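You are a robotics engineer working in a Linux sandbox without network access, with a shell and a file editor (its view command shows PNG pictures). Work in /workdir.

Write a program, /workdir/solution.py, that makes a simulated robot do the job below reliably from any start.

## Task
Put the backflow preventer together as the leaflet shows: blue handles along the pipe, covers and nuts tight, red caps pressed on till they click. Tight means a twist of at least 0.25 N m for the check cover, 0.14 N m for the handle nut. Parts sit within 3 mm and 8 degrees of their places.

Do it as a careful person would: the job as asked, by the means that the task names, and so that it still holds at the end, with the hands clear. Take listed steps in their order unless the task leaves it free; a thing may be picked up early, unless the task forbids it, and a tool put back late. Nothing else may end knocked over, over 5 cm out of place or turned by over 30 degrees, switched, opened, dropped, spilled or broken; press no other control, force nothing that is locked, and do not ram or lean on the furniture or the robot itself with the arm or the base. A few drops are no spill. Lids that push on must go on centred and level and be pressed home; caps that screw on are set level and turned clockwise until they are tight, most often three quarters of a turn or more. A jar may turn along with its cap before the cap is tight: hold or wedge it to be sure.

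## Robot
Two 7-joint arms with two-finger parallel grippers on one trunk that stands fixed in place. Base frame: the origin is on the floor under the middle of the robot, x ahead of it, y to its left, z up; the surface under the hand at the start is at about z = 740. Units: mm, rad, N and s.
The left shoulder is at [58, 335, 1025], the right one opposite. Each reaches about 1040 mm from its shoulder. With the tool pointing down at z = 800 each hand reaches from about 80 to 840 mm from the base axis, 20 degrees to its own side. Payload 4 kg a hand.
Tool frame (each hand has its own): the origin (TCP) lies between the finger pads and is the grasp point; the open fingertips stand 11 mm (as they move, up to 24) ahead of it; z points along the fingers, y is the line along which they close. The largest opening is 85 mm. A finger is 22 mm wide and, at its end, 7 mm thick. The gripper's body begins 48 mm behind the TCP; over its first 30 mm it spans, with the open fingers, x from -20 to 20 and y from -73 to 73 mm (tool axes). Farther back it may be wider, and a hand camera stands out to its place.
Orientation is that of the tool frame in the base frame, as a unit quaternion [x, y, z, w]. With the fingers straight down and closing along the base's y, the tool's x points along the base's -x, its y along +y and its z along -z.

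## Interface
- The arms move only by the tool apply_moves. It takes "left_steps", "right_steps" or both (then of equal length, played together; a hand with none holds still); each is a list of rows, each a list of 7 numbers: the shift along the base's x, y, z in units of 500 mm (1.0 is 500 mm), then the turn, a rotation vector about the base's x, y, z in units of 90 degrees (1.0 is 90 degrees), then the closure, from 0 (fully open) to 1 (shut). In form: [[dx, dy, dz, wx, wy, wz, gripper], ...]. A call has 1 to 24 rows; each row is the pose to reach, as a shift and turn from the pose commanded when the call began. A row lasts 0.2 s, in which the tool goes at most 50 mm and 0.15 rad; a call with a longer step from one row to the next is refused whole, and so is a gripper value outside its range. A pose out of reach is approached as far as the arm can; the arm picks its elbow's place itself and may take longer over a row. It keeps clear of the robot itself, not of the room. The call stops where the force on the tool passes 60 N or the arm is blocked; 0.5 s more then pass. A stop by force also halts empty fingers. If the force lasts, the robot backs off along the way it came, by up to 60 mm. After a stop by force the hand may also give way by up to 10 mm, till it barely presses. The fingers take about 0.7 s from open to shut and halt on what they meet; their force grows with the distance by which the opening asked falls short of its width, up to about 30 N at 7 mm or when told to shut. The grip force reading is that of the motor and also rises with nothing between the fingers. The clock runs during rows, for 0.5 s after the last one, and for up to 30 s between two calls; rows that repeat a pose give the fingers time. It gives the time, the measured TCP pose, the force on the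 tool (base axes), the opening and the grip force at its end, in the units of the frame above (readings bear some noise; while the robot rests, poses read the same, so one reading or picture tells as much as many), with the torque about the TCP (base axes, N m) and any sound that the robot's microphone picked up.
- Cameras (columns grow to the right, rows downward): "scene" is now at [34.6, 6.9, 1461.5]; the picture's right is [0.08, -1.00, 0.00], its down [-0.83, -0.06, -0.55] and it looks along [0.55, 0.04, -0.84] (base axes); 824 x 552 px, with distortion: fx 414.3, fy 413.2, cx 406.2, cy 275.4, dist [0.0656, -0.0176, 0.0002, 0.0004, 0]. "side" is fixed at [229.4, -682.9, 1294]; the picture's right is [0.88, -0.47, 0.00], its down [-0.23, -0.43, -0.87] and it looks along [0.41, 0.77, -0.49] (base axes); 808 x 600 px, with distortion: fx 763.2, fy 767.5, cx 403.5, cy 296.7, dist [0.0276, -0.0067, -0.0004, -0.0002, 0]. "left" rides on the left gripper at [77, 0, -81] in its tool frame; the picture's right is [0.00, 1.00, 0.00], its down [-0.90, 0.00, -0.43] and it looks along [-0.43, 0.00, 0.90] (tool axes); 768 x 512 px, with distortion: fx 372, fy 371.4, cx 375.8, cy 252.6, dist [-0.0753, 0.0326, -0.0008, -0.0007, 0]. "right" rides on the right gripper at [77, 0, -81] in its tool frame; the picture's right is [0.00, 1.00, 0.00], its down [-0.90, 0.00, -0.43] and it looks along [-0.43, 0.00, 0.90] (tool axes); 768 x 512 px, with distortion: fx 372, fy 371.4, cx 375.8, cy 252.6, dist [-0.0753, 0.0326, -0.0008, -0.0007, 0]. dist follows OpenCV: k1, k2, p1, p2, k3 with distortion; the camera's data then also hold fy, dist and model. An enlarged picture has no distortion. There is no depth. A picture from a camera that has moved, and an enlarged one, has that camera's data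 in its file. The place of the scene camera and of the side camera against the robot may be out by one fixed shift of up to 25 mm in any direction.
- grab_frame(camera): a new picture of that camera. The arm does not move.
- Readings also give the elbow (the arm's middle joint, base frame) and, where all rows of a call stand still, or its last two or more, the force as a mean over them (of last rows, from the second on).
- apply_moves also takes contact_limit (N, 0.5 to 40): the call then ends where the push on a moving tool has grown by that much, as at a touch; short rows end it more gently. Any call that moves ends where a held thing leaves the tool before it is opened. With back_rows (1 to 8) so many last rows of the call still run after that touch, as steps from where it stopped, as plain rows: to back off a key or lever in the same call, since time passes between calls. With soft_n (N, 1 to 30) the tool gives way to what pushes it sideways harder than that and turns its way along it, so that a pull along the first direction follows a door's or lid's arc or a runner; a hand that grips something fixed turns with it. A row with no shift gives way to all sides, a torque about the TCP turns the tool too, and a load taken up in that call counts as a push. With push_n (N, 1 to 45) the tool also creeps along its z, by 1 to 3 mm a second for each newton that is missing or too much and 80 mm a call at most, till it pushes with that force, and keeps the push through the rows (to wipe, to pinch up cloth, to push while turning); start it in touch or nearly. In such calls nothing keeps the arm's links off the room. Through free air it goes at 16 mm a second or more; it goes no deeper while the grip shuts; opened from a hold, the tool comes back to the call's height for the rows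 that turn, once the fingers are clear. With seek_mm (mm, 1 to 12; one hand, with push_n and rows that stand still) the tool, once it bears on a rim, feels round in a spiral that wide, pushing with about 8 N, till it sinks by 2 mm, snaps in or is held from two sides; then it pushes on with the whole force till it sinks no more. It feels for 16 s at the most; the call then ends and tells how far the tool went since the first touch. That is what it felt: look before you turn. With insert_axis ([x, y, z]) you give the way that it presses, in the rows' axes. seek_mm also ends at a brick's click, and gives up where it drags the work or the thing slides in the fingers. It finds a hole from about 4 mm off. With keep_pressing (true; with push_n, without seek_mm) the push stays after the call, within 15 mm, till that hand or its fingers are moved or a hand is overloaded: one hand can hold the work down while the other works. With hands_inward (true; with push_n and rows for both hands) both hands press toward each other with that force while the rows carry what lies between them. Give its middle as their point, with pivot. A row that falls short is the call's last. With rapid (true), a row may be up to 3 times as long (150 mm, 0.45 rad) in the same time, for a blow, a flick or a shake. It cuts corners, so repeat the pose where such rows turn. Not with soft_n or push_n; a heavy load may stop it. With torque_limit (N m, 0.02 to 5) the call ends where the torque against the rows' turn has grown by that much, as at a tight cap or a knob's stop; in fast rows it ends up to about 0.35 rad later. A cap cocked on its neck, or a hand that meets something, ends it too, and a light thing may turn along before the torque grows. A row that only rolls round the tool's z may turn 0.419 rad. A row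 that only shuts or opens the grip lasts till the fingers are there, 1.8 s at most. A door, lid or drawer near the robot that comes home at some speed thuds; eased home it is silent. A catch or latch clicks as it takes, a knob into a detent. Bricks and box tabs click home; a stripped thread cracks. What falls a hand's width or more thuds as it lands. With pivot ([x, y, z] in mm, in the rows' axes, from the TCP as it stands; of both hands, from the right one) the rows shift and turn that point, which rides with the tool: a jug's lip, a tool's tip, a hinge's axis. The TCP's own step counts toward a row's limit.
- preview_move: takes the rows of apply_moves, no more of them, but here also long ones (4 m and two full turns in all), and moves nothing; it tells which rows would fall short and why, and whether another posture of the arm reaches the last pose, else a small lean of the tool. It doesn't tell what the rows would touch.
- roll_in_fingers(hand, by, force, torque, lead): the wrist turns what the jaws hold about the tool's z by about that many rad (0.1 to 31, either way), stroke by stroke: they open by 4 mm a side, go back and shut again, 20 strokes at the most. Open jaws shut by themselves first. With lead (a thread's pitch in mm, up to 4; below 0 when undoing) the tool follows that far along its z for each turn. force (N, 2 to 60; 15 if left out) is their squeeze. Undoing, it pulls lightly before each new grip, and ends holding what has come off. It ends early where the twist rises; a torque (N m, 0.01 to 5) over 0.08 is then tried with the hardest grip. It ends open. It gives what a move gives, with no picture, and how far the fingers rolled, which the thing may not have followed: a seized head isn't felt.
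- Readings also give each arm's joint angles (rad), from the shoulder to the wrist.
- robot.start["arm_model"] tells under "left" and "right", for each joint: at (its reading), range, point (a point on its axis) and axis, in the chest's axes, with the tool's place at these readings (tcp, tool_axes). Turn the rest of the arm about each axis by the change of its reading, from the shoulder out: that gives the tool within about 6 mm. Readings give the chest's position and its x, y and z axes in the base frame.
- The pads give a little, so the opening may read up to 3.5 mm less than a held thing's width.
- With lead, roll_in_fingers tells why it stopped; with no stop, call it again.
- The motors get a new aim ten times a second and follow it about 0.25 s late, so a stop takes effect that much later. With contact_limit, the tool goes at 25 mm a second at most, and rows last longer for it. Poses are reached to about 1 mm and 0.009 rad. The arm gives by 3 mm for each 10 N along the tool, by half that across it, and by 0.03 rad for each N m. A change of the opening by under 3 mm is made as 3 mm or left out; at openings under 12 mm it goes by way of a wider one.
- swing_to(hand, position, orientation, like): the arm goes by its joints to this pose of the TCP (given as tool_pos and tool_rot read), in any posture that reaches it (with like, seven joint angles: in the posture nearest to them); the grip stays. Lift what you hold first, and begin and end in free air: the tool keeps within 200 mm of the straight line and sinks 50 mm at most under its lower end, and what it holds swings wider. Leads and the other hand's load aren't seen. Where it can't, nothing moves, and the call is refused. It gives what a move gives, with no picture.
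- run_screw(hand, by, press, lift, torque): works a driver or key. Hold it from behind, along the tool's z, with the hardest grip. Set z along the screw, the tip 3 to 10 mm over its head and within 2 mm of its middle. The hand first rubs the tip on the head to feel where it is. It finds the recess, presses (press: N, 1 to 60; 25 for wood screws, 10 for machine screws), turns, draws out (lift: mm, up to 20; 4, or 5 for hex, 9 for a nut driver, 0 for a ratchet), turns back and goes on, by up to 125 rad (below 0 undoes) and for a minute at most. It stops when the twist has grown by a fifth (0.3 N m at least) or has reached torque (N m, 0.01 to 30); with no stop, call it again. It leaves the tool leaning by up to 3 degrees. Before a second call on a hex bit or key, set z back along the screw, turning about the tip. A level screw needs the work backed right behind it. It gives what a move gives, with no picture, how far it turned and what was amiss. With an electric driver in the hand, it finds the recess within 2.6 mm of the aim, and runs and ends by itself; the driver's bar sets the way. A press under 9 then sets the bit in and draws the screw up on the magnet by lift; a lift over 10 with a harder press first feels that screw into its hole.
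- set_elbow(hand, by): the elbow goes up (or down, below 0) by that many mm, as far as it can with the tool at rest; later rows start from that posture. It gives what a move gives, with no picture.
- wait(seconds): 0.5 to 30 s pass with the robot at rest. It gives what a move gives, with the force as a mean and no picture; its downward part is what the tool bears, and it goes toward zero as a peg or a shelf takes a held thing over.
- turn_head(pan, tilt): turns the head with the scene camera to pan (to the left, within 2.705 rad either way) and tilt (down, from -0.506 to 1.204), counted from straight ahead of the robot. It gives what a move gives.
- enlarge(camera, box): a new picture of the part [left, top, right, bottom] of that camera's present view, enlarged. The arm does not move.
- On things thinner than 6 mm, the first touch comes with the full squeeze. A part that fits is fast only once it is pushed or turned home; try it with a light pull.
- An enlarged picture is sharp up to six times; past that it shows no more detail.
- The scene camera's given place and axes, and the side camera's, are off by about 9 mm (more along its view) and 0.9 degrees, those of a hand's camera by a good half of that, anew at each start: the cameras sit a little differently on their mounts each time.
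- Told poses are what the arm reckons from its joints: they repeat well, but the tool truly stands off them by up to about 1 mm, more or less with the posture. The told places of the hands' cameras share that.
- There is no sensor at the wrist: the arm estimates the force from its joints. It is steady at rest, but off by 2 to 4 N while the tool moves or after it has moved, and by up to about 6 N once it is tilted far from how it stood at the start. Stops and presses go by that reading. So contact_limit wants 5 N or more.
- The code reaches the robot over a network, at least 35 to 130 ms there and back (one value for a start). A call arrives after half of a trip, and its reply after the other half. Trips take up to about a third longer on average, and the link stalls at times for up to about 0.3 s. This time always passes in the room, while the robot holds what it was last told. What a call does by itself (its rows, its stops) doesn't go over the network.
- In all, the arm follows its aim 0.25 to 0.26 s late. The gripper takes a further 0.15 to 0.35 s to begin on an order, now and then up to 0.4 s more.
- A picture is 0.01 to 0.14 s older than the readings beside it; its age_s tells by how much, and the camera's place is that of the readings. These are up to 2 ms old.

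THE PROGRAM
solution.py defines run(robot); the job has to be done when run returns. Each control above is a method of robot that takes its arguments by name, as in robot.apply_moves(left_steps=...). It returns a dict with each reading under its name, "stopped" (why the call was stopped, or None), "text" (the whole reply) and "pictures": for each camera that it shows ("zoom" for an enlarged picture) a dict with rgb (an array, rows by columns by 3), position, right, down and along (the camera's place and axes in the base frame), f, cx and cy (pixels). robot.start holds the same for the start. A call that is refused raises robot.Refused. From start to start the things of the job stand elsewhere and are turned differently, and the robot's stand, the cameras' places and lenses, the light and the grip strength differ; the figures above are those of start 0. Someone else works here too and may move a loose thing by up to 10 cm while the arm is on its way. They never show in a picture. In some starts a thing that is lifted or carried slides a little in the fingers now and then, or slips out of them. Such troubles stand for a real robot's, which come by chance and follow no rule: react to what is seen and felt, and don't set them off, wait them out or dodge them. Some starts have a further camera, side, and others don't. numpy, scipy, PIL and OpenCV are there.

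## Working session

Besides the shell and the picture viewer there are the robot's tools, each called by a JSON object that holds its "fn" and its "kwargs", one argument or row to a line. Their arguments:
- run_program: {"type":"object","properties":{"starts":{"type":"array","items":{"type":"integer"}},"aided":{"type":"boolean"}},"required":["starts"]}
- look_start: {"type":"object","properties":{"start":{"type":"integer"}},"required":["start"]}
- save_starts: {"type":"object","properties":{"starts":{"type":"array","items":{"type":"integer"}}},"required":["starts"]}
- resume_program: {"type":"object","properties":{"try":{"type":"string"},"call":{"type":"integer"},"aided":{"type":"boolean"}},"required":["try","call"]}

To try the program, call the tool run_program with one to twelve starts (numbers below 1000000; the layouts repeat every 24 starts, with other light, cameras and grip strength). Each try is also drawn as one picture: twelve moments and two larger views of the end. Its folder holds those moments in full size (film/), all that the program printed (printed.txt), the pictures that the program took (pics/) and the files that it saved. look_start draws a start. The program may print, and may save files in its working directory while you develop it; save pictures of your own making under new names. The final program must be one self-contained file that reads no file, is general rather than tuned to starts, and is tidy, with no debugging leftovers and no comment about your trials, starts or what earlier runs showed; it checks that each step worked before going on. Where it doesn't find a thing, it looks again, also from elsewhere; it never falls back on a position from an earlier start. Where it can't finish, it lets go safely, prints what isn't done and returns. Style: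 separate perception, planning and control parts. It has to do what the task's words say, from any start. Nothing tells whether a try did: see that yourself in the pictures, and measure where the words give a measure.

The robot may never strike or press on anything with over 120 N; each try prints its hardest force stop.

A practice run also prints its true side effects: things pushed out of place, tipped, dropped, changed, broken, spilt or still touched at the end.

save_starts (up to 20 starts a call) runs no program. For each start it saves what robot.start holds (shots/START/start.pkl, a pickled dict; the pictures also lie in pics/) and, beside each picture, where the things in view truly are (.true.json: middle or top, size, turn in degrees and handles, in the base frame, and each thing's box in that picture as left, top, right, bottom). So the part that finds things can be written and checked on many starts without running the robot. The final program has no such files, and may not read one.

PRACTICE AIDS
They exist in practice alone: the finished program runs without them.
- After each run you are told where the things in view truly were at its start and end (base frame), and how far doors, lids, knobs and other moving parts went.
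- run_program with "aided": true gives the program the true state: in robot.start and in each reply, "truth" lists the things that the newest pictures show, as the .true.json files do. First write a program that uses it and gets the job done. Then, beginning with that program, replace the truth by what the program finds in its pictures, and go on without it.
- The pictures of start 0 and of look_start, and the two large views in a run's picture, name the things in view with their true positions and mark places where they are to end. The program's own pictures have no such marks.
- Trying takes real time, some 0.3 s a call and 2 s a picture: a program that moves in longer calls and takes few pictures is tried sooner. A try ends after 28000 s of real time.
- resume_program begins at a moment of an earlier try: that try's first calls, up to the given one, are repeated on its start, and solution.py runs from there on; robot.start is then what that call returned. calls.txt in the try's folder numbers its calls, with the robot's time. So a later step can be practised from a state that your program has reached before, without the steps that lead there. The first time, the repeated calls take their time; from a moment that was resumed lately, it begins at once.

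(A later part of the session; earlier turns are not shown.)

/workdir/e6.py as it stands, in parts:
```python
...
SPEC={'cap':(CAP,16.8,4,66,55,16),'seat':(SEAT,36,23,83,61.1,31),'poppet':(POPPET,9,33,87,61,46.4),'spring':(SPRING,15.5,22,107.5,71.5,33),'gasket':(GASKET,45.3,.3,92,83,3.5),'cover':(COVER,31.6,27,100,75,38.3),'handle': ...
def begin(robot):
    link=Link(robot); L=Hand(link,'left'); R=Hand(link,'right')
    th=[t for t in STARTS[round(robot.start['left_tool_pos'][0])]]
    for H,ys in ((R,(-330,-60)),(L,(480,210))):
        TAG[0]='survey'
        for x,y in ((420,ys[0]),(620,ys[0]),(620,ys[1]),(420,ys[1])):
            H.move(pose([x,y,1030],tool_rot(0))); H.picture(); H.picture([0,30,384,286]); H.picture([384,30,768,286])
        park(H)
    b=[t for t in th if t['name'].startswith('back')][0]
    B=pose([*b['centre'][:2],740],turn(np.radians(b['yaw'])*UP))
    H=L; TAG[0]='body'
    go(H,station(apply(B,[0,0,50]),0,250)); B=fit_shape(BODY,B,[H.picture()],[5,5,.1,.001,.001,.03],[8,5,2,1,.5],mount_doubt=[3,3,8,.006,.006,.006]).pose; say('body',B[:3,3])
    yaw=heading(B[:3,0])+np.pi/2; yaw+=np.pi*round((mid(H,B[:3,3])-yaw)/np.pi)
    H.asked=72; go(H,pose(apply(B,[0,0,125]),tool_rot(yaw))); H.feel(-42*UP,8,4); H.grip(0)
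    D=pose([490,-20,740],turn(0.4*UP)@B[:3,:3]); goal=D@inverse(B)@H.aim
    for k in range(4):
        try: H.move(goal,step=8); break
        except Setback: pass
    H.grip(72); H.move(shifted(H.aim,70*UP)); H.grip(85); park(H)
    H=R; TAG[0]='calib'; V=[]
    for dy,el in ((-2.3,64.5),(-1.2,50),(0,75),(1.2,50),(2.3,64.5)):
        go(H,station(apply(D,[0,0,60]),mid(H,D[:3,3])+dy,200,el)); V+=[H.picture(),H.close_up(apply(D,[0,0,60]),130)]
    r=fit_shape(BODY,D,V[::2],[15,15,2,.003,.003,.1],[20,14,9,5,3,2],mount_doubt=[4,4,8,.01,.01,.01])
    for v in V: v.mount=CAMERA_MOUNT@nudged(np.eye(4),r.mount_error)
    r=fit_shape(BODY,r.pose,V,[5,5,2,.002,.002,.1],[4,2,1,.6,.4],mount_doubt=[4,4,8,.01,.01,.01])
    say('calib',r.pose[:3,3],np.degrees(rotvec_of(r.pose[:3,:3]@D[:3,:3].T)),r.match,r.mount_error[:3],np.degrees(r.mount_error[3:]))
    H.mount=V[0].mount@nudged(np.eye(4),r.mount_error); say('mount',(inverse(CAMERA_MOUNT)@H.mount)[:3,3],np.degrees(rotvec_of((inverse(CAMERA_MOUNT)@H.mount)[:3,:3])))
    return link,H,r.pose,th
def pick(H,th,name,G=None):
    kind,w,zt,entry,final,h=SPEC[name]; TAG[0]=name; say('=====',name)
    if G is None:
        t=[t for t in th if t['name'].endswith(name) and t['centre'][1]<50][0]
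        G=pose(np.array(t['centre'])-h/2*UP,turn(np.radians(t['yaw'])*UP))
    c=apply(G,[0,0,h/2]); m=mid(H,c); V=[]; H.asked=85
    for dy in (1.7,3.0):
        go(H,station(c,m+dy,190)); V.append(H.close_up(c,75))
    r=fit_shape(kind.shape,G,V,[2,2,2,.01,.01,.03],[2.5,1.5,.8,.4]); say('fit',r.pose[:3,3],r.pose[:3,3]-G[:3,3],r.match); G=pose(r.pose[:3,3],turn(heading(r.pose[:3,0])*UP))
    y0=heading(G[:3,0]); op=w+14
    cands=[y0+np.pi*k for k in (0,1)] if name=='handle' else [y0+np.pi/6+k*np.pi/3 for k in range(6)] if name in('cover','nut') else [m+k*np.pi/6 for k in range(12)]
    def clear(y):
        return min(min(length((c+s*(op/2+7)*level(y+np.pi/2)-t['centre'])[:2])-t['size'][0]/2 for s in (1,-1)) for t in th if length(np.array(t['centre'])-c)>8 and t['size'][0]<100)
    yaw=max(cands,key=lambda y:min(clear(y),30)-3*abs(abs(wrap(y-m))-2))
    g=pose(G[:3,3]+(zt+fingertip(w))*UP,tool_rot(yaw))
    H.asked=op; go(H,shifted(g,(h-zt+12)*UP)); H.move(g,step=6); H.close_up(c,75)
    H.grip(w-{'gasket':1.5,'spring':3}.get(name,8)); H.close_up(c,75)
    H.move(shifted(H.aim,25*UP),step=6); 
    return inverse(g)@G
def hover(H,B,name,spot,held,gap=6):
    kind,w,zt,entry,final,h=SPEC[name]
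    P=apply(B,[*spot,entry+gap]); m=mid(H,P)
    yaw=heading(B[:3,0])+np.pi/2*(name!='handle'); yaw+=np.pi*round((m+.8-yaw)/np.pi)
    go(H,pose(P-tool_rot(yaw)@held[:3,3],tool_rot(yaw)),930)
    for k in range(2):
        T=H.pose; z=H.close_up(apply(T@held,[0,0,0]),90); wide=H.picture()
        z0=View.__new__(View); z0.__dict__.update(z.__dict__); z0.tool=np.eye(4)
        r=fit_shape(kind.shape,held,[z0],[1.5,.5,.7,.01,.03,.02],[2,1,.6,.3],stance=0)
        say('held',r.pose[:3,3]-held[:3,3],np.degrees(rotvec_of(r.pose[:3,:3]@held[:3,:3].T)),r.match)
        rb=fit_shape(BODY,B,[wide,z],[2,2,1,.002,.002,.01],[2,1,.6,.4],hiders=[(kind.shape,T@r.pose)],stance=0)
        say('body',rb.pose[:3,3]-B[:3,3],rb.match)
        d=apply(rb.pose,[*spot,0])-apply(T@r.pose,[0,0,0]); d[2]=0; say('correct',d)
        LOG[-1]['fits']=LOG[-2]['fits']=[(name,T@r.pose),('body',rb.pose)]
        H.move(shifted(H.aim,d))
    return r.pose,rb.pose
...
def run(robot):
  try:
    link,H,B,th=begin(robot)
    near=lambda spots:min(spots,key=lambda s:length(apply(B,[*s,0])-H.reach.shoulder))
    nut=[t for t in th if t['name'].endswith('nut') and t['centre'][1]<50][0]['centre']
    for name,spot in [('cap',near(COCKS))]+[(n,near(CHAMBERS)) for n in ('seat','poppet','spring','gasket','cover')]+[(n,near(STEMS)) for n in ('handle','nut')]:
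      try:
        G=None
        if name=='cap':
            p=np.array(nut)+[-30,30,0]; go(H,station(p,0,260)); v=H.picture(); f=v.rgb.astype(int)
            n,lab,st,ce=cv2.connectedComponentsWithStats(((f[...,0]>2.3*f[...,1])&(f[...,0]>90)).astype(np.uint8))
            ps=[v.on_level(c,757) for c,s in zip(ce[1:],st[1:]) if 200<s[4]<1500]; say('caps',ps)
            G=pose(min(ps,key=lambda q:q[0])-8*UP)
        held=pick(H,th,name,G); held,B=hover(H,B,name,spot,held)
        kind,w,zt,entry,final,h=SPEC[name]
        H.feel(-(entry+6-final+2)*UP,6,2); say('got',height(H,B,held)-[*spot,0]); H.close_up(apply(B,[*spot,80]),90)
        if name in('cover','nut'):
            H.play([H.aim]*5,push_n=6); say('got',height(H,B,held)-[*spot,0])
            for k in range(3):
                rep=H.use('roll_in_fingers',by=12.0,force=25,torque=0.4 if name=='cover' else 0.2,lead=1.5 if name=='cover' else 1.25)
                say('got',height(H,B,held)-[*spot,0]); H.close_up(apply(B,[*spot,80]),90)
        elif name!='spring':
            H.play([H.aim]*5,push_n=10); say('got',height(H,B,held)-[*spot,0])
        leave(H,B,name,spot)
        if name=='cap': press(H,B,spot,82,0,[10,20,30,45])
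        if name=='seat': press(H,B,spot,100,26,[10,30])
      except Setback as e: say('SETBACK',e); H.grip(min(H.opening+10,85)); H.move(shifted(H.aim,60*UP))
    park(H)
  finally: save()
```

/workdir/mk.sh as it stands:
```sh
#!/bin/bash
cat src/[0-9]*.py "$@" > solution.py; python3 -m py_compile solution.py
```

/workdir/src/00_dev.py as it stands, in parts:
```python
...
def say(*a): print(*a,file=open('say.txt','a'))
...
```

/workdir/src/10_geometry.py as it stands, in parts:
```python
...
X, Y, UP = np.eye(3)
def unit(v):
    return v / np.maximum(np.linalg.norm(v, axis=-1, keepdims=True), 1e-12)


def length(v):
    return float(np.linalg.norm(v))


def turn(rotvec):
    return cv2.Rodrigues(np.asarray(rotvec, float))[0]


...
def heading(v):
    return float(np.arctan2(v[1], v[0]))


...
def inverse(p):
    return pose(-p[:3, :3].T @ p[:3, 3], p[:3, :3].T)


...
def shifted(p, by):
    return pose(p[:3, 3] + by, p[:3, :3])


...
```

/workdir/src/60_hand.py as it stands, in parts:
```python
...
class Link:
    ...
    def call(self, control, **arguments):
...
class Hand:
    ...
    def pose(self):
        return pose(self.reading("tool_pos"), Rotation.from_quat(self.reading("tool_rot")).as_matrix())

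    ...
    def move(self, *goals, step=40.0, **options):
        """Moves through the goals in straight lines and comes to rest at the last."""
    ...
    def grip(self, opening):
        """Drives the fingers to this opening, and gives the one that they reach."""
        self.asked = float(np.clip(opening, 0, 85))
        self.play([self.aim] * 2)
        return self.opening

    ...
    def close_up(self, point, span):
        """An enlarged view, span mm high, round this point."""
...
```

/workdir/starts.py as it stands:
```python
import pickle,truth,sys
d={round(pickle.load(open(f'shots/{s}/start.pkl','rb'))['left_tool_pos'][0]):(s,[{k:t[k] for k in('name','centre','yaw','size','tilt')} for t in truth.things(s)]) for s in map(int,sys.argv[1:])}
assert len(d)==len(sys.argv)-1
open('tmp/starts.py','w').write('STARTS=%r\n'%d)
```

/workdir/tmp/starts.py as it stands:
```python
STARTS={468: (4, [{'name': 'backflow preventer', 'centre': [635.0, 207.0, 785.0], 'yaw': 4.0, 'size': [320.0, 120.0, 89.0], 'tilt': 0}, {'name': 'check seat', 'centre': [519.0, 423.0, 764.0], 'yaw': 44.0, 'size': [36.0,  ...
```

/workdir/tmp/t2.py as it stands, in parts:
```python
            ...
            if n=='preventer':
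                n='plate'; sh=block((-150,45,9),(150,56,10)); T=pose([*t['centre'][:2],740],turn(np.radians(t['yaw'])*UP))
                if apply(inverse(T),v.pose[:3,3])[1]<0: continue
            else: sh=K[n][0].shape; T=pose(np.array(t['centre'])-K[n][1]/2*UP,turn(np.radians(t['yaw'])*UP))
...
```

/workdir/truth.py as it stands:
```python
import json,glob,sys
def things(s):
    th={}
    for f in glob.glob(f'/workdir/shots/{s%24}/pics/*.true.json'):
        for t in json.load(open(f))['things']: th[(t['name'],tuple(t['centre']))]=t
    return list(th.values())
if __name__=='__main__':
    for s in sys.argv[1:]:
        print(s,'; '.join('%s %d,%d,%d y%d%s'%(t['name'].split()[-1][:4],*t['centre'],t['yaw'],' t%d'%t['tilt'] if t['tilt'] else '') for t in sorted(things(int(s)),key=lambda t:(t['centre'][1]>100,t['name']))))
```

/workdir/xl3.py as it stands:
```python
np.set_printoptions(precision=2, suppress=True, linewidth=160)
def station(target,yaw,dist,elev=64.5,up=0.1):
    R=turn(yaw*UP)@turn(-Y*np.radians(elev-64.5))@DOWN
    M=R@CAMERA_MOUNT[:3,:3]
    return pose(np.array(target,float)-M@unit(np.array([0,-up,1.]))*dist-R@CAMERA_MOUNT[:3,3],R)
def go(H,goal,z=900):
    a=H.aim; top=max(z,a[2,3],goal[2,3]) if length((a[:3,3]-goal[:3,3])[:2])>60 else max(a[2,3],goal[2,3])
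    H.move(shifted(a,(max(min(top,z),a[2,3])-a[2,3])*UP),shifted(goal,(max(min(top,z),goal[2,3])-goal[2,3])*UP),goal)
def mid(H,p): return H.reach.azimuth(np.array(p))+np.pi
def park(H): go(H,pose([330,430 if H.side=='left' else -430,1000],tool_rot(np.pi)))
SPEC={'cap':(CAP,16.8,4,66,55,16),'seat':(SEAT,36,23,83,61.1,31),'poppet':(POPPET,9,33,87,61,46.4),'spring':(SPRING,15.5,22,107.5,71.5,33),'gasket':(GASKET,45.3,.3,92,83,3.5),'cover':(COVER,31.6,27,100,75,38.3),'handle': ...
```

View /workdir/tmp/a.png

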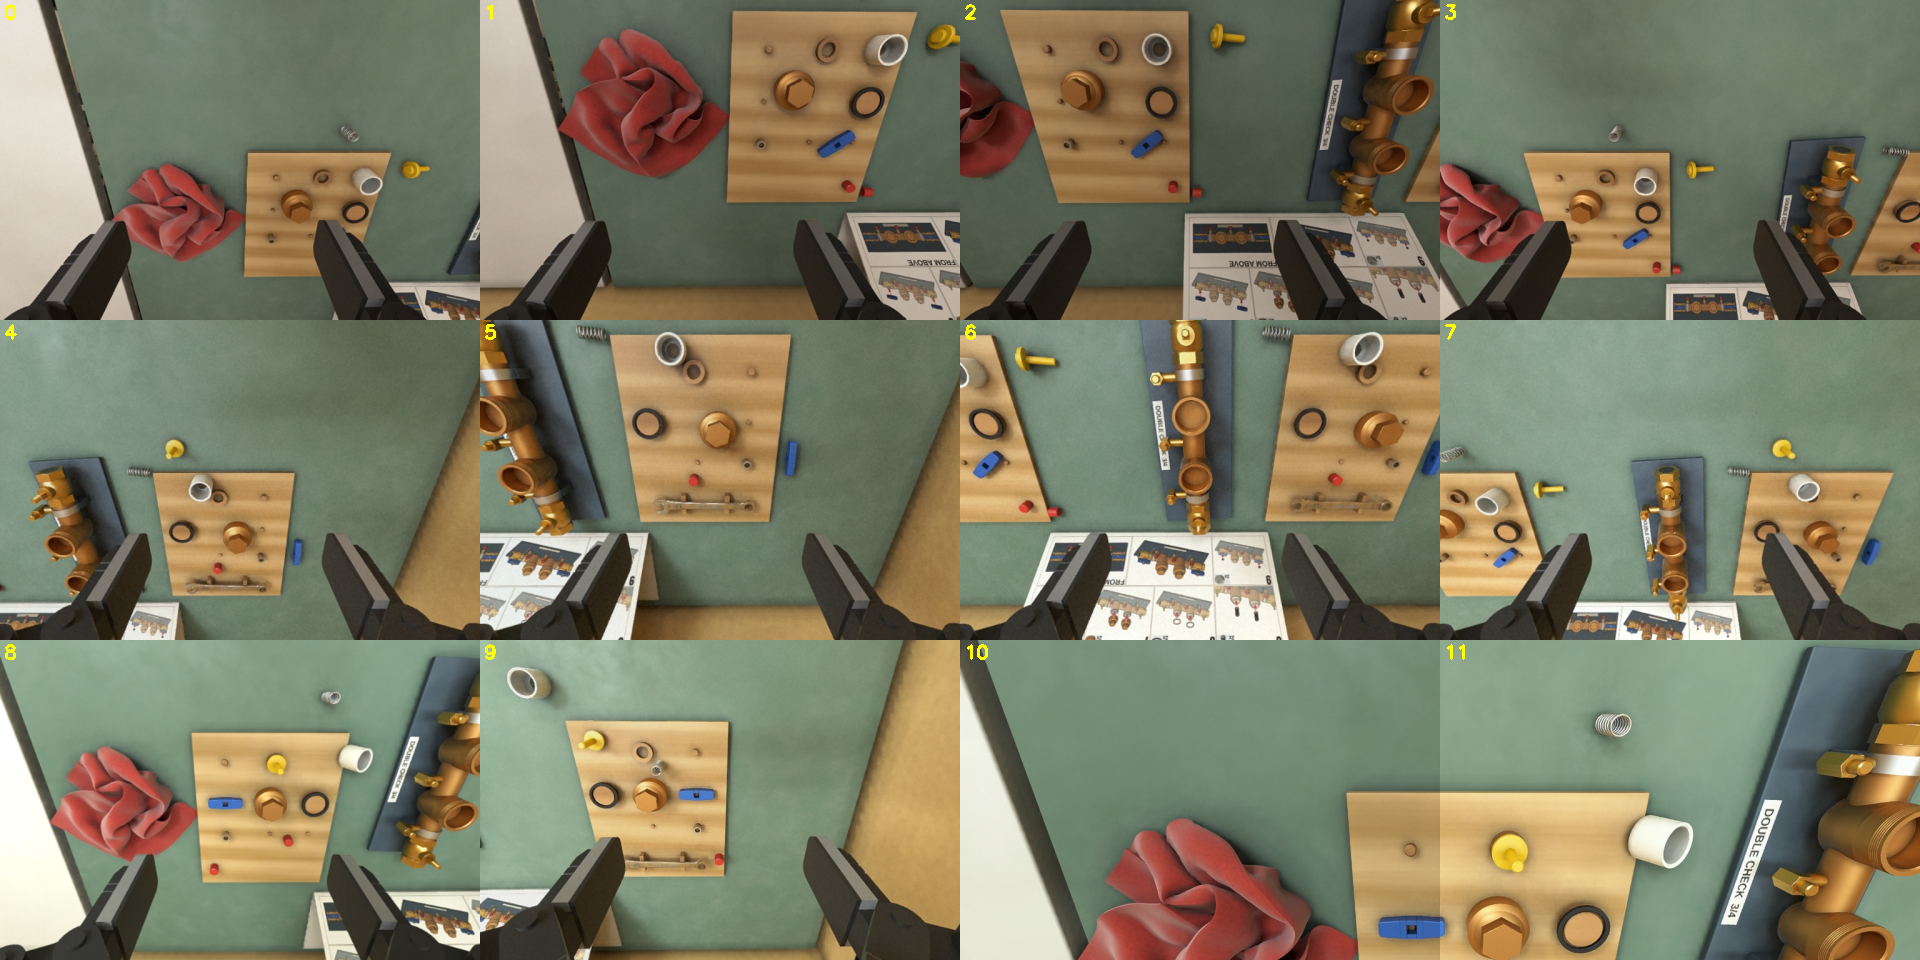

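```bash
cd /workdir && sed -i 's/sh=block((-150,45,9),(150,56,10))/sh=block((-50,42,9),(50,54,10))/; s/if apply(inverse(T),v.pose\[:3,3\])\[1\]<0: continue/if apply(inverse(T),v.pose[:3,3])[1]<-30: continue/' tmp/t2.py && rm tmp/a.png && python3 - < tmp/t2.py | tail -1
```

```text
   plate 900 [0.   0.02 0.04 0.05 0.08] [0.17 0.2  0.22 0.23 0.25] [-0.56 -0.47 -0.42 -0.37 -0.29]
```

View /workdir/tmp/a.png

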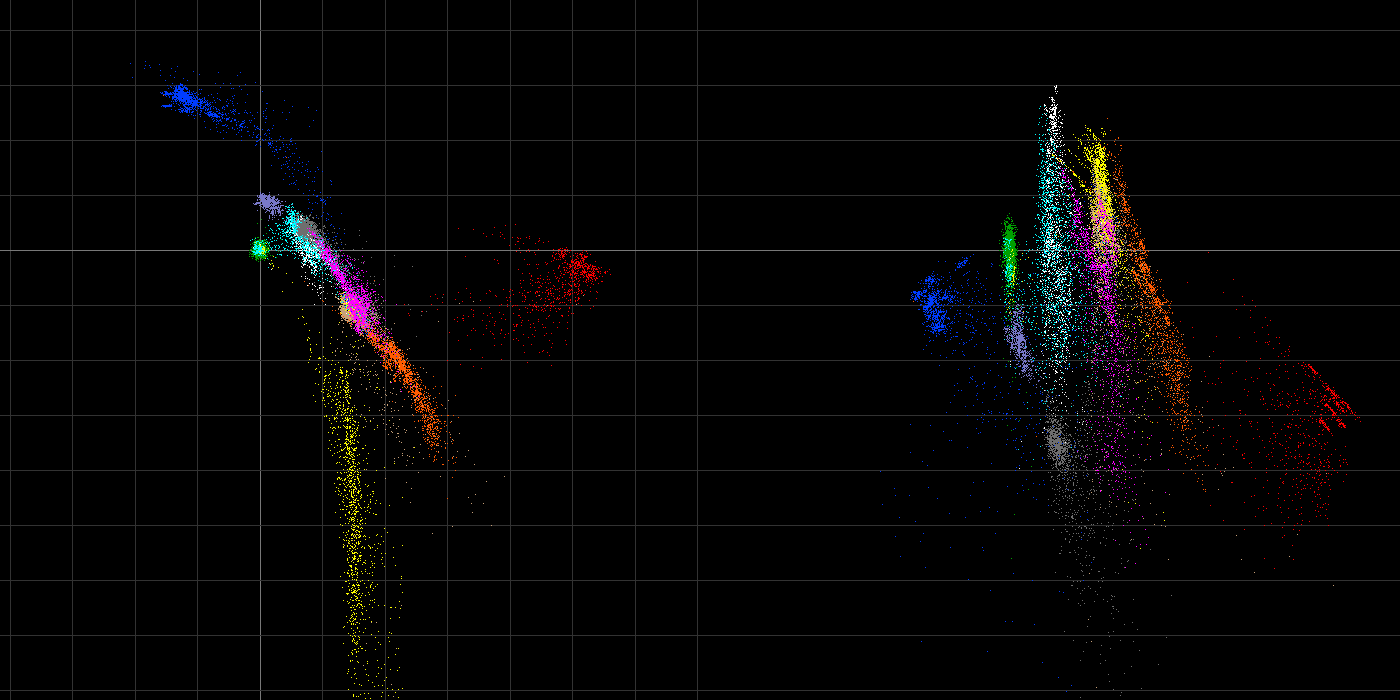

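```bash
cd /workdir && grep -v '^held\|^body\|^correct' runs/010_start18/say.txt | sed -n '/^=====/,$p' | awk '/^=====/{n=0} {n++; if(n==1||(n>=4&&n<=8))print}' | sed 's/stops so far.*//; s/ q\[.*//' | cut -c1-130 | head -50; grep -n 'roll_' runs/010_start18/say.txt | cut -c1-620 | head -4
```

```text
===== cap
fit [ 558.15 -520.56  750.37] [-0.3  -1.07  1.37] 0.049386654797252516
  .74 127.1  right_s=13 [558.1, -520.2, 802.7] F[-0.5, -0.1, 1.6] T-0.14 o31.2/0.1
  .75 129.1  right_s=7 [558.2, -520.7, 778.3] F[-0.2, 0.9, 1.3] T-0.04 o31.2/0.0
  .77 130.7  right_s=2 [558.2, -520.8, 778.6] F[-0.1, 0.7, 1.4] T-0.04 o9.2/1.4
  .79 132.9  right_s=7 [558.5, -520.4, 803.6] F[-1.0, -0.2, 0.9] T-0.15 o8.5/0.1
===== seat
fit [ 526.05 -205.04  748.41] [ 0.05 -1.04 -1.09] 0.7617402776629973
  .107 177.8  right_s=13 [525.6, -205.0, 806.7] F[0.0, 0.7, 1.4] T-0.08 o50.4/0.1
  .108 179.5  right_s=5 [525.9, -205.5, 789.1] F[1.1, -0.3, -0.4] T-0.08 o50.4/0.0
  .110 181.6  right_s=2 [526.0, -205.5, 789.4] F[1.0, -0.1, -0.2] T-0.08 o36.0/28.1
  .112 183.8  right_s=7 [526.1, -204.8, 814.7] F[-0.5, -0.7, 1.8] T-0.1 o36.0/28.3
===== poppet
fit [ 544.51 -270.92  752.19] [-0.49 -0.92 -0.61] 0.6788197078755086
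  .138 222.9  right_s=12 [544.1, -270.7, 834.3] F[-1.2, -1.6, 1.4] T-0.03 o23.1/0.1
  .139 224.9  right_s=7 [544.4, -270.9, 809.5] F[-1.4, -0.4, 1.4] T-0.14 o23.1/0.1
  .141 226.5  right_s=2 [544.4, -270.8, 809.5] F[-1.4, -0.3, 1.4] T-0.13 o8.8/28.8
  .143 228.7  right_s=7 [544.6, -271.1, 834.8] F[-0.6, 0.2, 1.2] T-0.19 o8.8/28.5
===== spring
fit [ 487.2  -268.51  735.48] [ 0.2  -1.51 -4.02] 0.4815755912100413
  .162 255.6  right_s=13 [487.0, -268.2, 803.5] F[-0.8, 0.0, 1.5] T-0.12 o29.6/0.0
  .163 257.4  right_s=6 [487.5, -268.1, 780.9] F[-0.1, 0.8, 0.7] T-0.09 o29.6/0.0
  .165 259.0  right_s=2 [487.6, -268.1, 781.0] F[0.0, 0.8, 0.7] T-0.09 o15.2/19.0
  .167 261.2  right_s=7 [487.5, -268.1, 806.3] F[0.0, 0.5, 0.3] T-0.21 o15.2/18.5
===== gasket
fit [ 614.82 -200.87  758.92] [-0.18 -0.87 -0.33] 0.6129590547159515
  .185 288.3  right_s=23 [621.0, -200.3, 858.7] F[-0.9, 0.2, 1.1] T-0.05 o59.1/0.1
  .186 293.6  right_s=23 [615.3, -201.3, 795.9] F[-1.2, -0.5, 1.5] T-0.15 o59.1/0.1
  .187 295.2  right_s=5 [615.1, -201.2, 780.8] F[-0.9, 0.3, 2.1] T-0.03 o59.1/0.1
  .189 297.3  right_s=2 [615.1, -201.3, 780.7] F[-1.0, 0.2, 2.0] T-0.02 o45.2/5.8
===== cover
  .197 313.5  right_s=15 [628.1, -275.4, 866.8] F[0.4, 0.1, 0.4] T-0.23 o84.8/0.1
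fit [ 614.87 -275.83  748.35] [-0.13 -0.83 -1.5 ] 0.6615810548323091
  .199 317.7  right_s=14 [614.8, -275.9, 821.6] F[-0.1, 0.4, 1.8] T-0.01 o46.0/0.0
  .200 319.6  right_s=6 [615.2, -276.0, 798.8] F[-0.6, -0.7, 1.4] T-0.03 o46.0/0.0
  .202 321.6  right_s=2 [615.5, -276.0, 799.2] F[-0.6, -0.7, 1.1] T-0.03 o32.0/28.7
===== handle
fit [ 615.12 -351.2   747.49] [ 0.12 -1.2  -2.01] 0.6059578809563072
  .229 383.4  right_s=23 [620.4, -351.3, 853.2] F[-0.1, 0.7, 0.8] T-0.19 o31.6/0.0
  .230 387.9  right_s=19 [614.9, -351.4, 794.8] F[-0.6, 0.0, 1.5] T-0.12 o31.6/0.0
  .231 389.7  right_s=6 [615.2, -351.0, 773.8] F[-0.8, 0.8, 1.2] T0.02 o31.6/0.0
  .233 391.3  right_s=2 [615.2, -351.0, 773.9] F[-0.9, 0.8, 1.2] T0.02 o17.9/24.0
===== nut
fit [ 679.46 -350.58  757.52] [-0.54 -0.58 -0.23] 0.5760646073448566
  .255 423.4  right_s=7 [679.5, -351.3, 798.7] F[-0.2, 0.3, 0.9] T-0.08 o27.2/0.1
  .256 425.0  right_s=5 [679.4, -351.0, 781.4] F[-0.7, 0.7, 1.2] T-0.04 o27.2/0.1
  .258 426.6  right_s=2 [679.5, -351.0, 781.7] F[-0.3, 0.8, 1.5] T-0.05 o12.7/21.6
  .260 428.8  right_s=7 [679.9, -351.1, 807.2] F[-0.5, 1.0, 0.8] T-0.24 o12.7/22.1
190:  .215 359.4 roll_ hand=right by=12.0 force=25 torque=0.4 lead=1.5 [457.6, -22.5, 899.7] F[-1.1, 0.3, 2.1] T-0.17 o0.0/23.5 q[0.1, 1.0, -0.4] stops so far: 1 fingers rolled: 5.061 strokes: 2 stopped: the grip shut on nothing
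192:  .217 361.7 roll_ hand=right by=12.0 force=25 torque=0.4 lead=1.5 [457.6, -22.3, 899.7] F[-1.1, 0.1, 1.4] T-0.17 o0.0/23.4 q[0.1, 1.0, -0.4] stops so far: 1 fingers rolled: 0.0 strokes: 0 stopped: the jaws are shut, and hold nothing
194:  .219 364.0 roll_ hand=right by=12.0 force=25 torque=0.4 lead=1.5 [457.6, -22.3, 899.7] F[-1.1, 0.1, 1.5] T-0.18 o0.0/23.3 q[0.1, 1.0, -0.4] stops so far: 1 fingers rolled: 0.0 strokes: 0 stopped: the jaws are shut, and hold nothing
246:  .271 479.4 roll_ hand=right by=12.0 force=25 torque=0.2 lead=1.25 [392.9, -66.6, 838.0] F[-0.9, 0.3, 1.4] T-0.12 o21.2/0.1 q[0.5, 0.8, -1.4] stops so far: 1 fingers rolled: 7.086 strokes: 4 stopped: the twist at the wrist rose to the torque asked for
```

```bash
cd /workdir && python3 starts.py 9 18 23 3 && python3 - <<'EOF'
s=open('e6.py').read()
s=s[s.index('def begin('):]
s=s.replace("th=[t for t in STARTS[round(robot.start['left_tool_pos'][0])]]","global N; N,th=STARTS[round(robot.start['left_tool_pos'][0])]")
a=s.index("    for H,ys in"); b=s.index("    b=[t for")
s=s[:a]+"    park(R)\n"+s[b:]
a=s.index("    D=pose([490"); b=s.index("    H.grip(72); H.move(shifted(H.aim,70")
s=s[:a]+"""    held=inverse(H.pose)@B; z0=H.pose[2,3]; d=np.array({9:(500,10),18:(480,80),23:(470,110),3:(480,140)}[N]+(740,))-B[:3,3]
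    H.move(shifted(H.aim,5*UP)); H.move(shifted(H.aim,d+unit(d)*14),step=2.5)
    H.aim=pose(H.pose[:3,3]*[1,1,0]+z0*UP-unit(d)*2,H.aim[:3,:3]); H.link.call('apply_moves',left_steps=[[*(-unit(d)*16-5*UP)/500,0,0,0,1]]*3); H.aim=H.pose
    D=H.pose@held; D=pose([*D[:2,3],740],turn(heading(D[:3,0])*UP)); say('slid',D[:3,3])
"""+s[b:]
s=s.replace("{'gasket':1.5,'spring':3}","{'gasket':{9:3,18:5,23:8,3:4}[N],'spring':3}")
s=s.replace("G=pose(min(ps,key=lambda q:q[0])-8*UP)","G=pose(min(ps,key=lambda q:length(q-p))-8*UP)")
s=s.replace("[2,2,2,.01,.01,.03],[2.5,1.5,.8,.4]","[2,2,.1 if name=='spring' else 2,.003,.003,.03],[4,2.5,1.5,.8,.4]")
s=s.replace("H.move(shifted(H.aim,25*UP),step=6); ","H.move(shifted(H.aim,25*UP),step=4); H.close_up(c+25*UP,75)")
s=s.replace("[1.5,.5,.7,.01,.03,.02],[2,1,.6,.3]","[1.5,.5,.7,.01,.03,.02] if name!='spring' else [.1,.1,.1,.001,.001,.001],[2,1,.6,.3]")
open('e8.py','w').write(s)
EOF
./mk.sh tmp/starts.py xl3.py e8.py
```

```text
(no output)
```

{"fn": "run_program", "kwargs": {
  "starts": [9,18,23,3]
}}

```text
start 9: the program crashed; ended at 78 s after 37 calls; force stops 0; side effects: none; picture: runs/012_start9/film.png
truly, at the start (base frame, mm): backflow preventer middle [675.0, 13.0, 785.0], turned 173.0 degrees; check seat middle [541.0, 361.0, 761.0], turned 108.0 degrees; check poppet middle [570.0, 251.0, 772.0], turned -101.0 degrees; check spring middle [452.0, 334.0, 756.0], turned -172.0 degrees; cover gasket middle [675.0, 279.0, 761.0], turned -85.0 degrees; tee handle middle [646.0, 486.0, 753.0], turned 77.0 degrees; check seat middle [596.0, -165.0, 765.0], turned 0.0 degrees; check poppet middle [595.0, -270.0, 776.0], turned -90.0 degrees; check spring middle [460.0, -305.0, 756.0], turned -5.0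 degrees; cover gasket middle [665.0, -200.0, 761.0], turned -90.0 degrees; tee handle middle [665.0, -350.0, 755.0], turned -90.0 degrees; check cover middle [662.0, 384.0, 768.0], turned 71.0 degrees; handle nut middle [726.0, 435.0, 760.0], turned -85.0 degrees; test cock cap middle [781.0, 253.0, 757.0], turned 171.0 degrees; check cover middle [665.0, -275.0, 769.0], turned -90.0 degrees; handle nut middle [730.0, -350.0, 761.0], turned -90.0 degrees
truly, at the end (base frame, mm): backflow preventer middle [501.0, 14.0, 785.0], turned 174.0 degrees; check seat middle [541.0, 361.0, 761.0], turned 108.0 degrees; check poppet middle [570.0, 251.0, 772.0], turned -101.0 degrees; check spring middle [452.0, 334.0, 756.0], turned -172.0 degrees; cover gasket middle [675.0, 279.0, 761.0], turned -85.0 degrees; tee handle middle [646.0, 486.0, 753.0], turned 77.0 degrees; check seat middle [596.0, -165.0, 765.0], turned 0.0 degrees; check poppet middle [595.0, -270.0, 776.0], turned -90.0 degrees; check spring middle [460.0, -305.0, 756.0], turned -5.0 degrees; cover gasket middle [665.0, -200.0, 761.0], turned -90.0 degrees; tee handle middle [665.0, -350.0, 755.0], turned -90.0 degrees; check cover middle [662.0, 384.0, 768.0], turned 71.0 degrees; handle nut middle [726.0, 435.0, 760.0], turned -85.0 degrees; test cock cap middle [781.0, 253.0, 757.0], turned 171.0 degrees; check cover middle [665.0, -275.0, 769.0], turned -90.0 degrees; handle nut middle [730.0, -350.0, 761.0], turned -90.0 degrees
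Traceback (most recent call last):
  File "solution.py", line 681, in run
    held=pick(H,th,name,G); held,B=hover(H,B,name,spot,held)
  File "solution.py", line 631, in pick
    go(H,station(c,m+dy,190)); V.append(H.close_up(c,75))
    ~~^^^^^^^^^^^^^^^^^^^^^^^
  File "solution.py", line 596, in go
    H.move(shifted(a,(max(min(top,z),a[2,3])-a[2,3])*UP),shifted(goal,(max(min(top,z),goal[2,3])-goal[2,3])*UP),goal)
    ~~~~~~^^^^^^^^^^^^^^^^^^^^^^^^^^^^^^^^^^^^^^^^^^^^^^^^^^^^^^^^^^^^^^^^^^^^^^^^^^^^^^^^^^^^^^^^^^^^^^^^^^^^^^^^^^^
  File "solution.py", line 549, in move
    raise Setback(reply["stopped"] or "a pose was out of reach")
<run_path>.Setback: a pose was out of reach

During handling of the above exception, another exception occurred:

Traceback (most recent call last):
  File "solution.py", line 694, in run
    except Setback as e: say('SETBACK',e); H.grip(min(H.opening+10,85)); H.move(shifted(H.aim,60*UP))
                                                                         ~~~~~~^^^^^^^^^^^^^^^^^^^^^^
  File "solution.py", line 549, in move
    raise Setback(reply["stopped"] or "a pose was out of reach")
<run_path>.Setback: a pose was out of reach

start 18: the program ran to its end; ended at 657 s after 250 calls; force stops 0; side effects: none; picture: runs/012_start18/film.png
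truly, at the start (base frame, mm): backflow preventer middle [558.0, 93.0, 785.0], turned -168.0 degrees; check seat middle [493.0, 468.0, 761.0], turned -89.0 degrees; check poppet middle [460.0, 410.0, 763.0], turned -5.0 degrees; check spring middle [391.0, 295.0, 756.0], turned -50.0 degrees; cover gasket middle [616.0, 271.0, 761.0], turned -91.0 degrees; tee handle middle [742.0, 495.0, 745.0], turned 152.0 degrees; check seat middle [526.0, -204.0, 765.0], turned 82.0 degrees; check poppet middle [545.0, -270.0, 776.0], turned -90.0 degrees; check spring middle [487.0, -267.0, 756.0], turned -133.0 degrees; cover gasket middle [615.0, -200.0, 761.0], turned -90.0 degrees; tee handle middle [615.0, -350.0, 755.0], turned -90.0 degrees; check cover middle [619.0, 479.0, 767.0], turned 123.0 degrees; handle nut middle [682.0, 420.0, 760.0], turned -90.0 degrees; test cock cap middle [716.0, 300.0, 757.0], turned 33.0 degrees; check cover middle [615.0, -275.0, 769.0], turned -90.0 degrees; handle nut middle [680.0, -350.0, 761.0], turned -90.0 degrees
truly, at the end (base frame, mm): backflow preventer middle [479.0, 83.0, 785.0], turned -168.0 degrees; check seat middle [493.0, 468.0, 761.0], turned -89.0 degrees; check poppet middle [460.0, 410.0, 763.0], turned -5.0 degrees; check spring middle [391.0, 295.0, 756.0], turned -50.0 degrees; cover gasket middle [616.0, 271.0, 761.0], turned -91.0 degrees; tee handle middle [742.0, 495.0, 745.0], turned 152.0 degrees; check seat middle [438.0, 74.0, 817.0], turned 50.0 degrees; check poppet middle [438.0, 75.0, 825.0], turned -114.0 degrees; check spring middle [438.0, 74.0, 830.0], turned -159.0 degrees; cover gasket middle [616.0, -200.0, 761.0], turned -90.0 degrees; tee handle middle [354.0, 57.0, 814.0], turned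 -167.0 degrees; check cover middle [619.0, 479.0, 767.0], turned 123.0 degrees; handle nut middle [682.0, 420.0, 760.0], turned -90.0 degrees; test cock cap middle [716.0, 300.0, 757.0], turned 33.0 degrees; check cover middle [438.0, 75.0, 834.0], turned -107.0 degrees; handle nut middle [354.0, 57.0, 822.0], turned -71.0 degrees

start 23: the program crashed; ended at 94 s after 47 calls; force stops 0; side effects: none; picture: runs/012_start23/film.png
truly, at the start (base frame, mm): backflow preventer middle [609.0, 132.0, 785.0], turned -145.0 degrees; check seat middle [506.0, 376.0, 764.0], turned 125.0 degrees; check poppet middle [473.0, 549.0, 763.0], turned -10.0 degrees; check spring middle [578.0, 557.0, 765.0], turned 148.0 degrees; cover gasket middle [615.0, 380.0, 761.0], turned -90.0 degrees; tee handle middle [663.0, 386.0, 754.0], turned -91.0 degrees; check seat middle [546.0, -70.0, 765.0], turned -10.0 degrees; check poppet middle [545.0, -170.0, 776.0], turned -90.0 degrees; check spring middle [575.0, -271.0, 766.0], turned 142.0 degrees; cover gasket middle [615.0, -100.0, 761.0], turned -90.0 degrees; tee handle middle [615.0, -250.0, 755.0], turned -90.0 degrees; check cover middle [613.0, 490.0, 768.0], turned 30.0 degrees; handle nut middle [680.0, 530.0, 760.0], turned -90.0 degrees; test cock cap middle [711.0, 406.0, 757.0], turned 174.0 degrees; check cover middle [615.0, -175.0, 769.0], turned -90.0 degrees; handle nut middle [680.0, -250.0, 761.0], turned -90.0 degrees
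truly, at the end (base frame, mm): backflow preventer middle [472.0, 113.0, 785.0], turned -145.0 degrees; check seat middle [506.0, 376.0, 764.0], turned 125.0 degrees; check poppet middle [473.0, 549.0, 763.0], turned -10.0 degrees; check spring middle [578.0, 557.0, 765.0], turned 148.0 degrees; cover gasket middle [615.0, 380.0, 761.0], turned -90.0 degrees; tee handle middle [663.0, 386.0, 754.0], turned -91.0 degrees; check seat middle [546.0, -70.0, 765.0], turned -10.0 degrees; check poppet middle [545.0, -170.0, 776.0], turned -90.0 degrees; check spring middle [575.0, -271.0, 766.0], turned 142.0 degrees; cover gasket middle [615.0, -100.0, 761.0], turned -90.0 degrees; tee handle middle [615.0, -250.0, 755.0], turned -90.0 degrees; check cover middle [613.0, 490.0, 768.0], turned 30.0 degrees; handle nut middle [680.0, 530.0, 760.0], turned -90.0 degrees; test cock cap middle [711.0, 406.0, 757.0], turned 174.0 degrees; check cover middle [615.0, -175.0, 769.0], turned -90.0 degrees; handle nut middle [680.0, -250.0, 761.0], turned -90.0 degrees
Traceback (most recent call last):
  File "solution.py", line 681, in run
    held=pick(H,th,name,G); held,B=hover(H,B,name,spot,held)
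                                   ~~~~~^^^^^^^^^^^^^^^^^^^^
  File "solution.py", line 647, in hover
    go(H,pose(P-tool_rot(yaw)@held[:3,3],tool_rot(yaw)),930)
    ~~^^^^^^^^^^^^^^^^^^^^^^^^^^^^^^^^^^^^^^^^^^^^^^^^^^^^^^
  File "solution.py", line 596, in go
    H.move(shifted(a,(max(min(top,z),a[2,3])-a[2,3])*UP),shifted(goal,(max(min(top,z),goal[2,3])-goal[2,3])*UP),goal)
    ~~~~~~^^^^^^^^^^^^^^^^^^^^^^^^^^^^^^^^^^^^^^^^^^^^^^^^^^^^^^^^^^^^^^^^^^^^^^^^^^^^^^^^^^^^^^^^^^^^^^^^^^^^^^^^^^^
  File "solution.py", line 549, in move
    raise Setback(reply["stopped"] or "a pose was out of reach")
<run_path>.Setback: a pose was out of reach

During handling of the above exception, another exception occurred:

Traceback (most recent call last):
  File "solution.py", line 694, in run
    except Setback as e: say('SETBACK',e); H.grip(min(H.opening+10,85)); H.move(shifted(H.aim,60*UP))
                                                                         ~~~~~~^^^^^^^^^^^^^^^^^^^^^^
  File "solution.py", line 549, in move
    raise Setback(reply["stopped"] or "a pose was out of reach")
<run_path>.Setback: a pose was out of reach

start 3: the program crashed; ended at 84 s after 38 calls; force stops 0; side effects: none; picture: runs/012_start3/film.png
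truly, at the start (base frame, mm): backflow preventer middle [615.0, 162.0, 785.0], turned 5.0 degrees; check seat middle [448.0, 352.0, 755.0], turned 137.0 degrees; check poppet middle [503.0, 499.0, 750.0], turned -103.0 degrees; check spring middle [559.0, 549.0, 765.0], turned 46.0 degrees; cover gasket middle [669.0, 408.0, 761.0], turned -90.0 degrees; tee handle middle [669.0, 558.0, 754.0], turned -90.0 degrees; check seat middle [595.0, -100.0, 765.0], turned -90.0 degrees; check poppet middle [568.0, -184.0, 772.0], turned 22.0 degrees; check spring middle [484.0, -67.0, 756.0], turned 81.0 degrees; cover gasket middle [665.0, -100.0, 761.0], turned -90.0 degrees; tee handle middle [665.0, -250.0, 755.0], turned -90.0 degrees; check cover middle [669.0, 483.0, 768.0], turned -90.0 degrees; handle nut middle [734.0, 558.0, 760.0], turned -90.0 degrees; test cock cap middle [710.0, 332.0, 748.0], turned 86.0 degrees; check cover middle [665.0, -175.0, 769.0], turned -90.0 degrees; handle nut middle [730.0, -250.0, 761.0], turned -90.0 degrees
truly, at the end (base frame, mm): backflow preventer middle [479.0, 142.0, 785.0], turned 5.0 degrees; check seat middle [448.0, 352.0, 755.0], turned 137.0 degrees; check poppet middle [503.0, 499.0, 750.0], turned -103.0 degrees; check spring middle [559.0, 549.0, 765.0], turned 46.0 degrees; cover gasket middle [669.0, 408.0, 761.0], turned -90.0 degrees; tee handle middle [669.0, 558.0, 754.0], turned -90.0 degrees; check seat middle [595.0, -100.0, 765.0], turned -90.0 degrees; check poppet middle [568.0, -184.0, 772.0], turned 22.0 degrees; check spring middle [484.0, -67.0, 756.0], turned 81.0 degrees; cover gasket middle [665.0, -100.0, 761.0], turned -90.0 degrees; tee handle middle [665.0, -250.0, 755.0], turned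 -90.0 degrees; check cover middle [669.0, 483.0, 768.0], turned -90.0 degrees; handle nut middle [734.0, 558.0, 760.0], turned -90.0 degrees; test cock cap middle [710.0, 332.0, 748.0], turned 86.0 degrees; check cover middle [665.0, -175.0, 769.0], turned -90.0 degrees; handle nut middle [730.0, -250.0, 761.0], turned -90.0 degrees
Traceback (most recent call last):
  File "solution.py", line 681, in run
    held=pick(H,th,name,G); held,B=hover(H,B,name,spot,held)
  File "solution.py", line 631, in pick
    go(H,station(c,m+dy,190)); V.append(H.close_up(c,75))
    ~~^^^^^^^^^^^^^^^^^^^^^^^
  File "solution.py", line 596, in go
    H.move(shifted(a,(max(min(top,z),a[2,3])-a[2,3])*UP),shifted(goal,(max(min(top,z),goal[2,3])-goal[2,3])*UP),goal)
    ~~~~~~^^^^^^^^^^^^^^^^^^^^^^^^^^^^^^^^^^^^^^^^^^^^^^^^^^^^^^^^^^^^^^^^^^^^^^^^^^^^^^^^^^^^^^^^^^^^^^^^^^^^^^^^^^^
  File "solution.py", line 549, in move
    raise Setback(reply["stopped"] or "a pose was out of reach")
<run_path>.Setback: a pose was out of reach

During handling of the above exception, another exception occurred:

Traceback (most recent call last):
  File "solution.py", line 694, in run
    except Setback as e: say('SETBACK',e); H.grip(min(H.opening+10,85)); H.move(shifted(H.aim,60*UP))
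                                                                         ~~~~~~^^^^^^^^^^^^^^^^^^^^^^
  File "solution.py", line 549, in move
    raise Setback(reply["stopped"] or "a pose was out of reach")
<run_path>.Setback: a pose was out of reach
```

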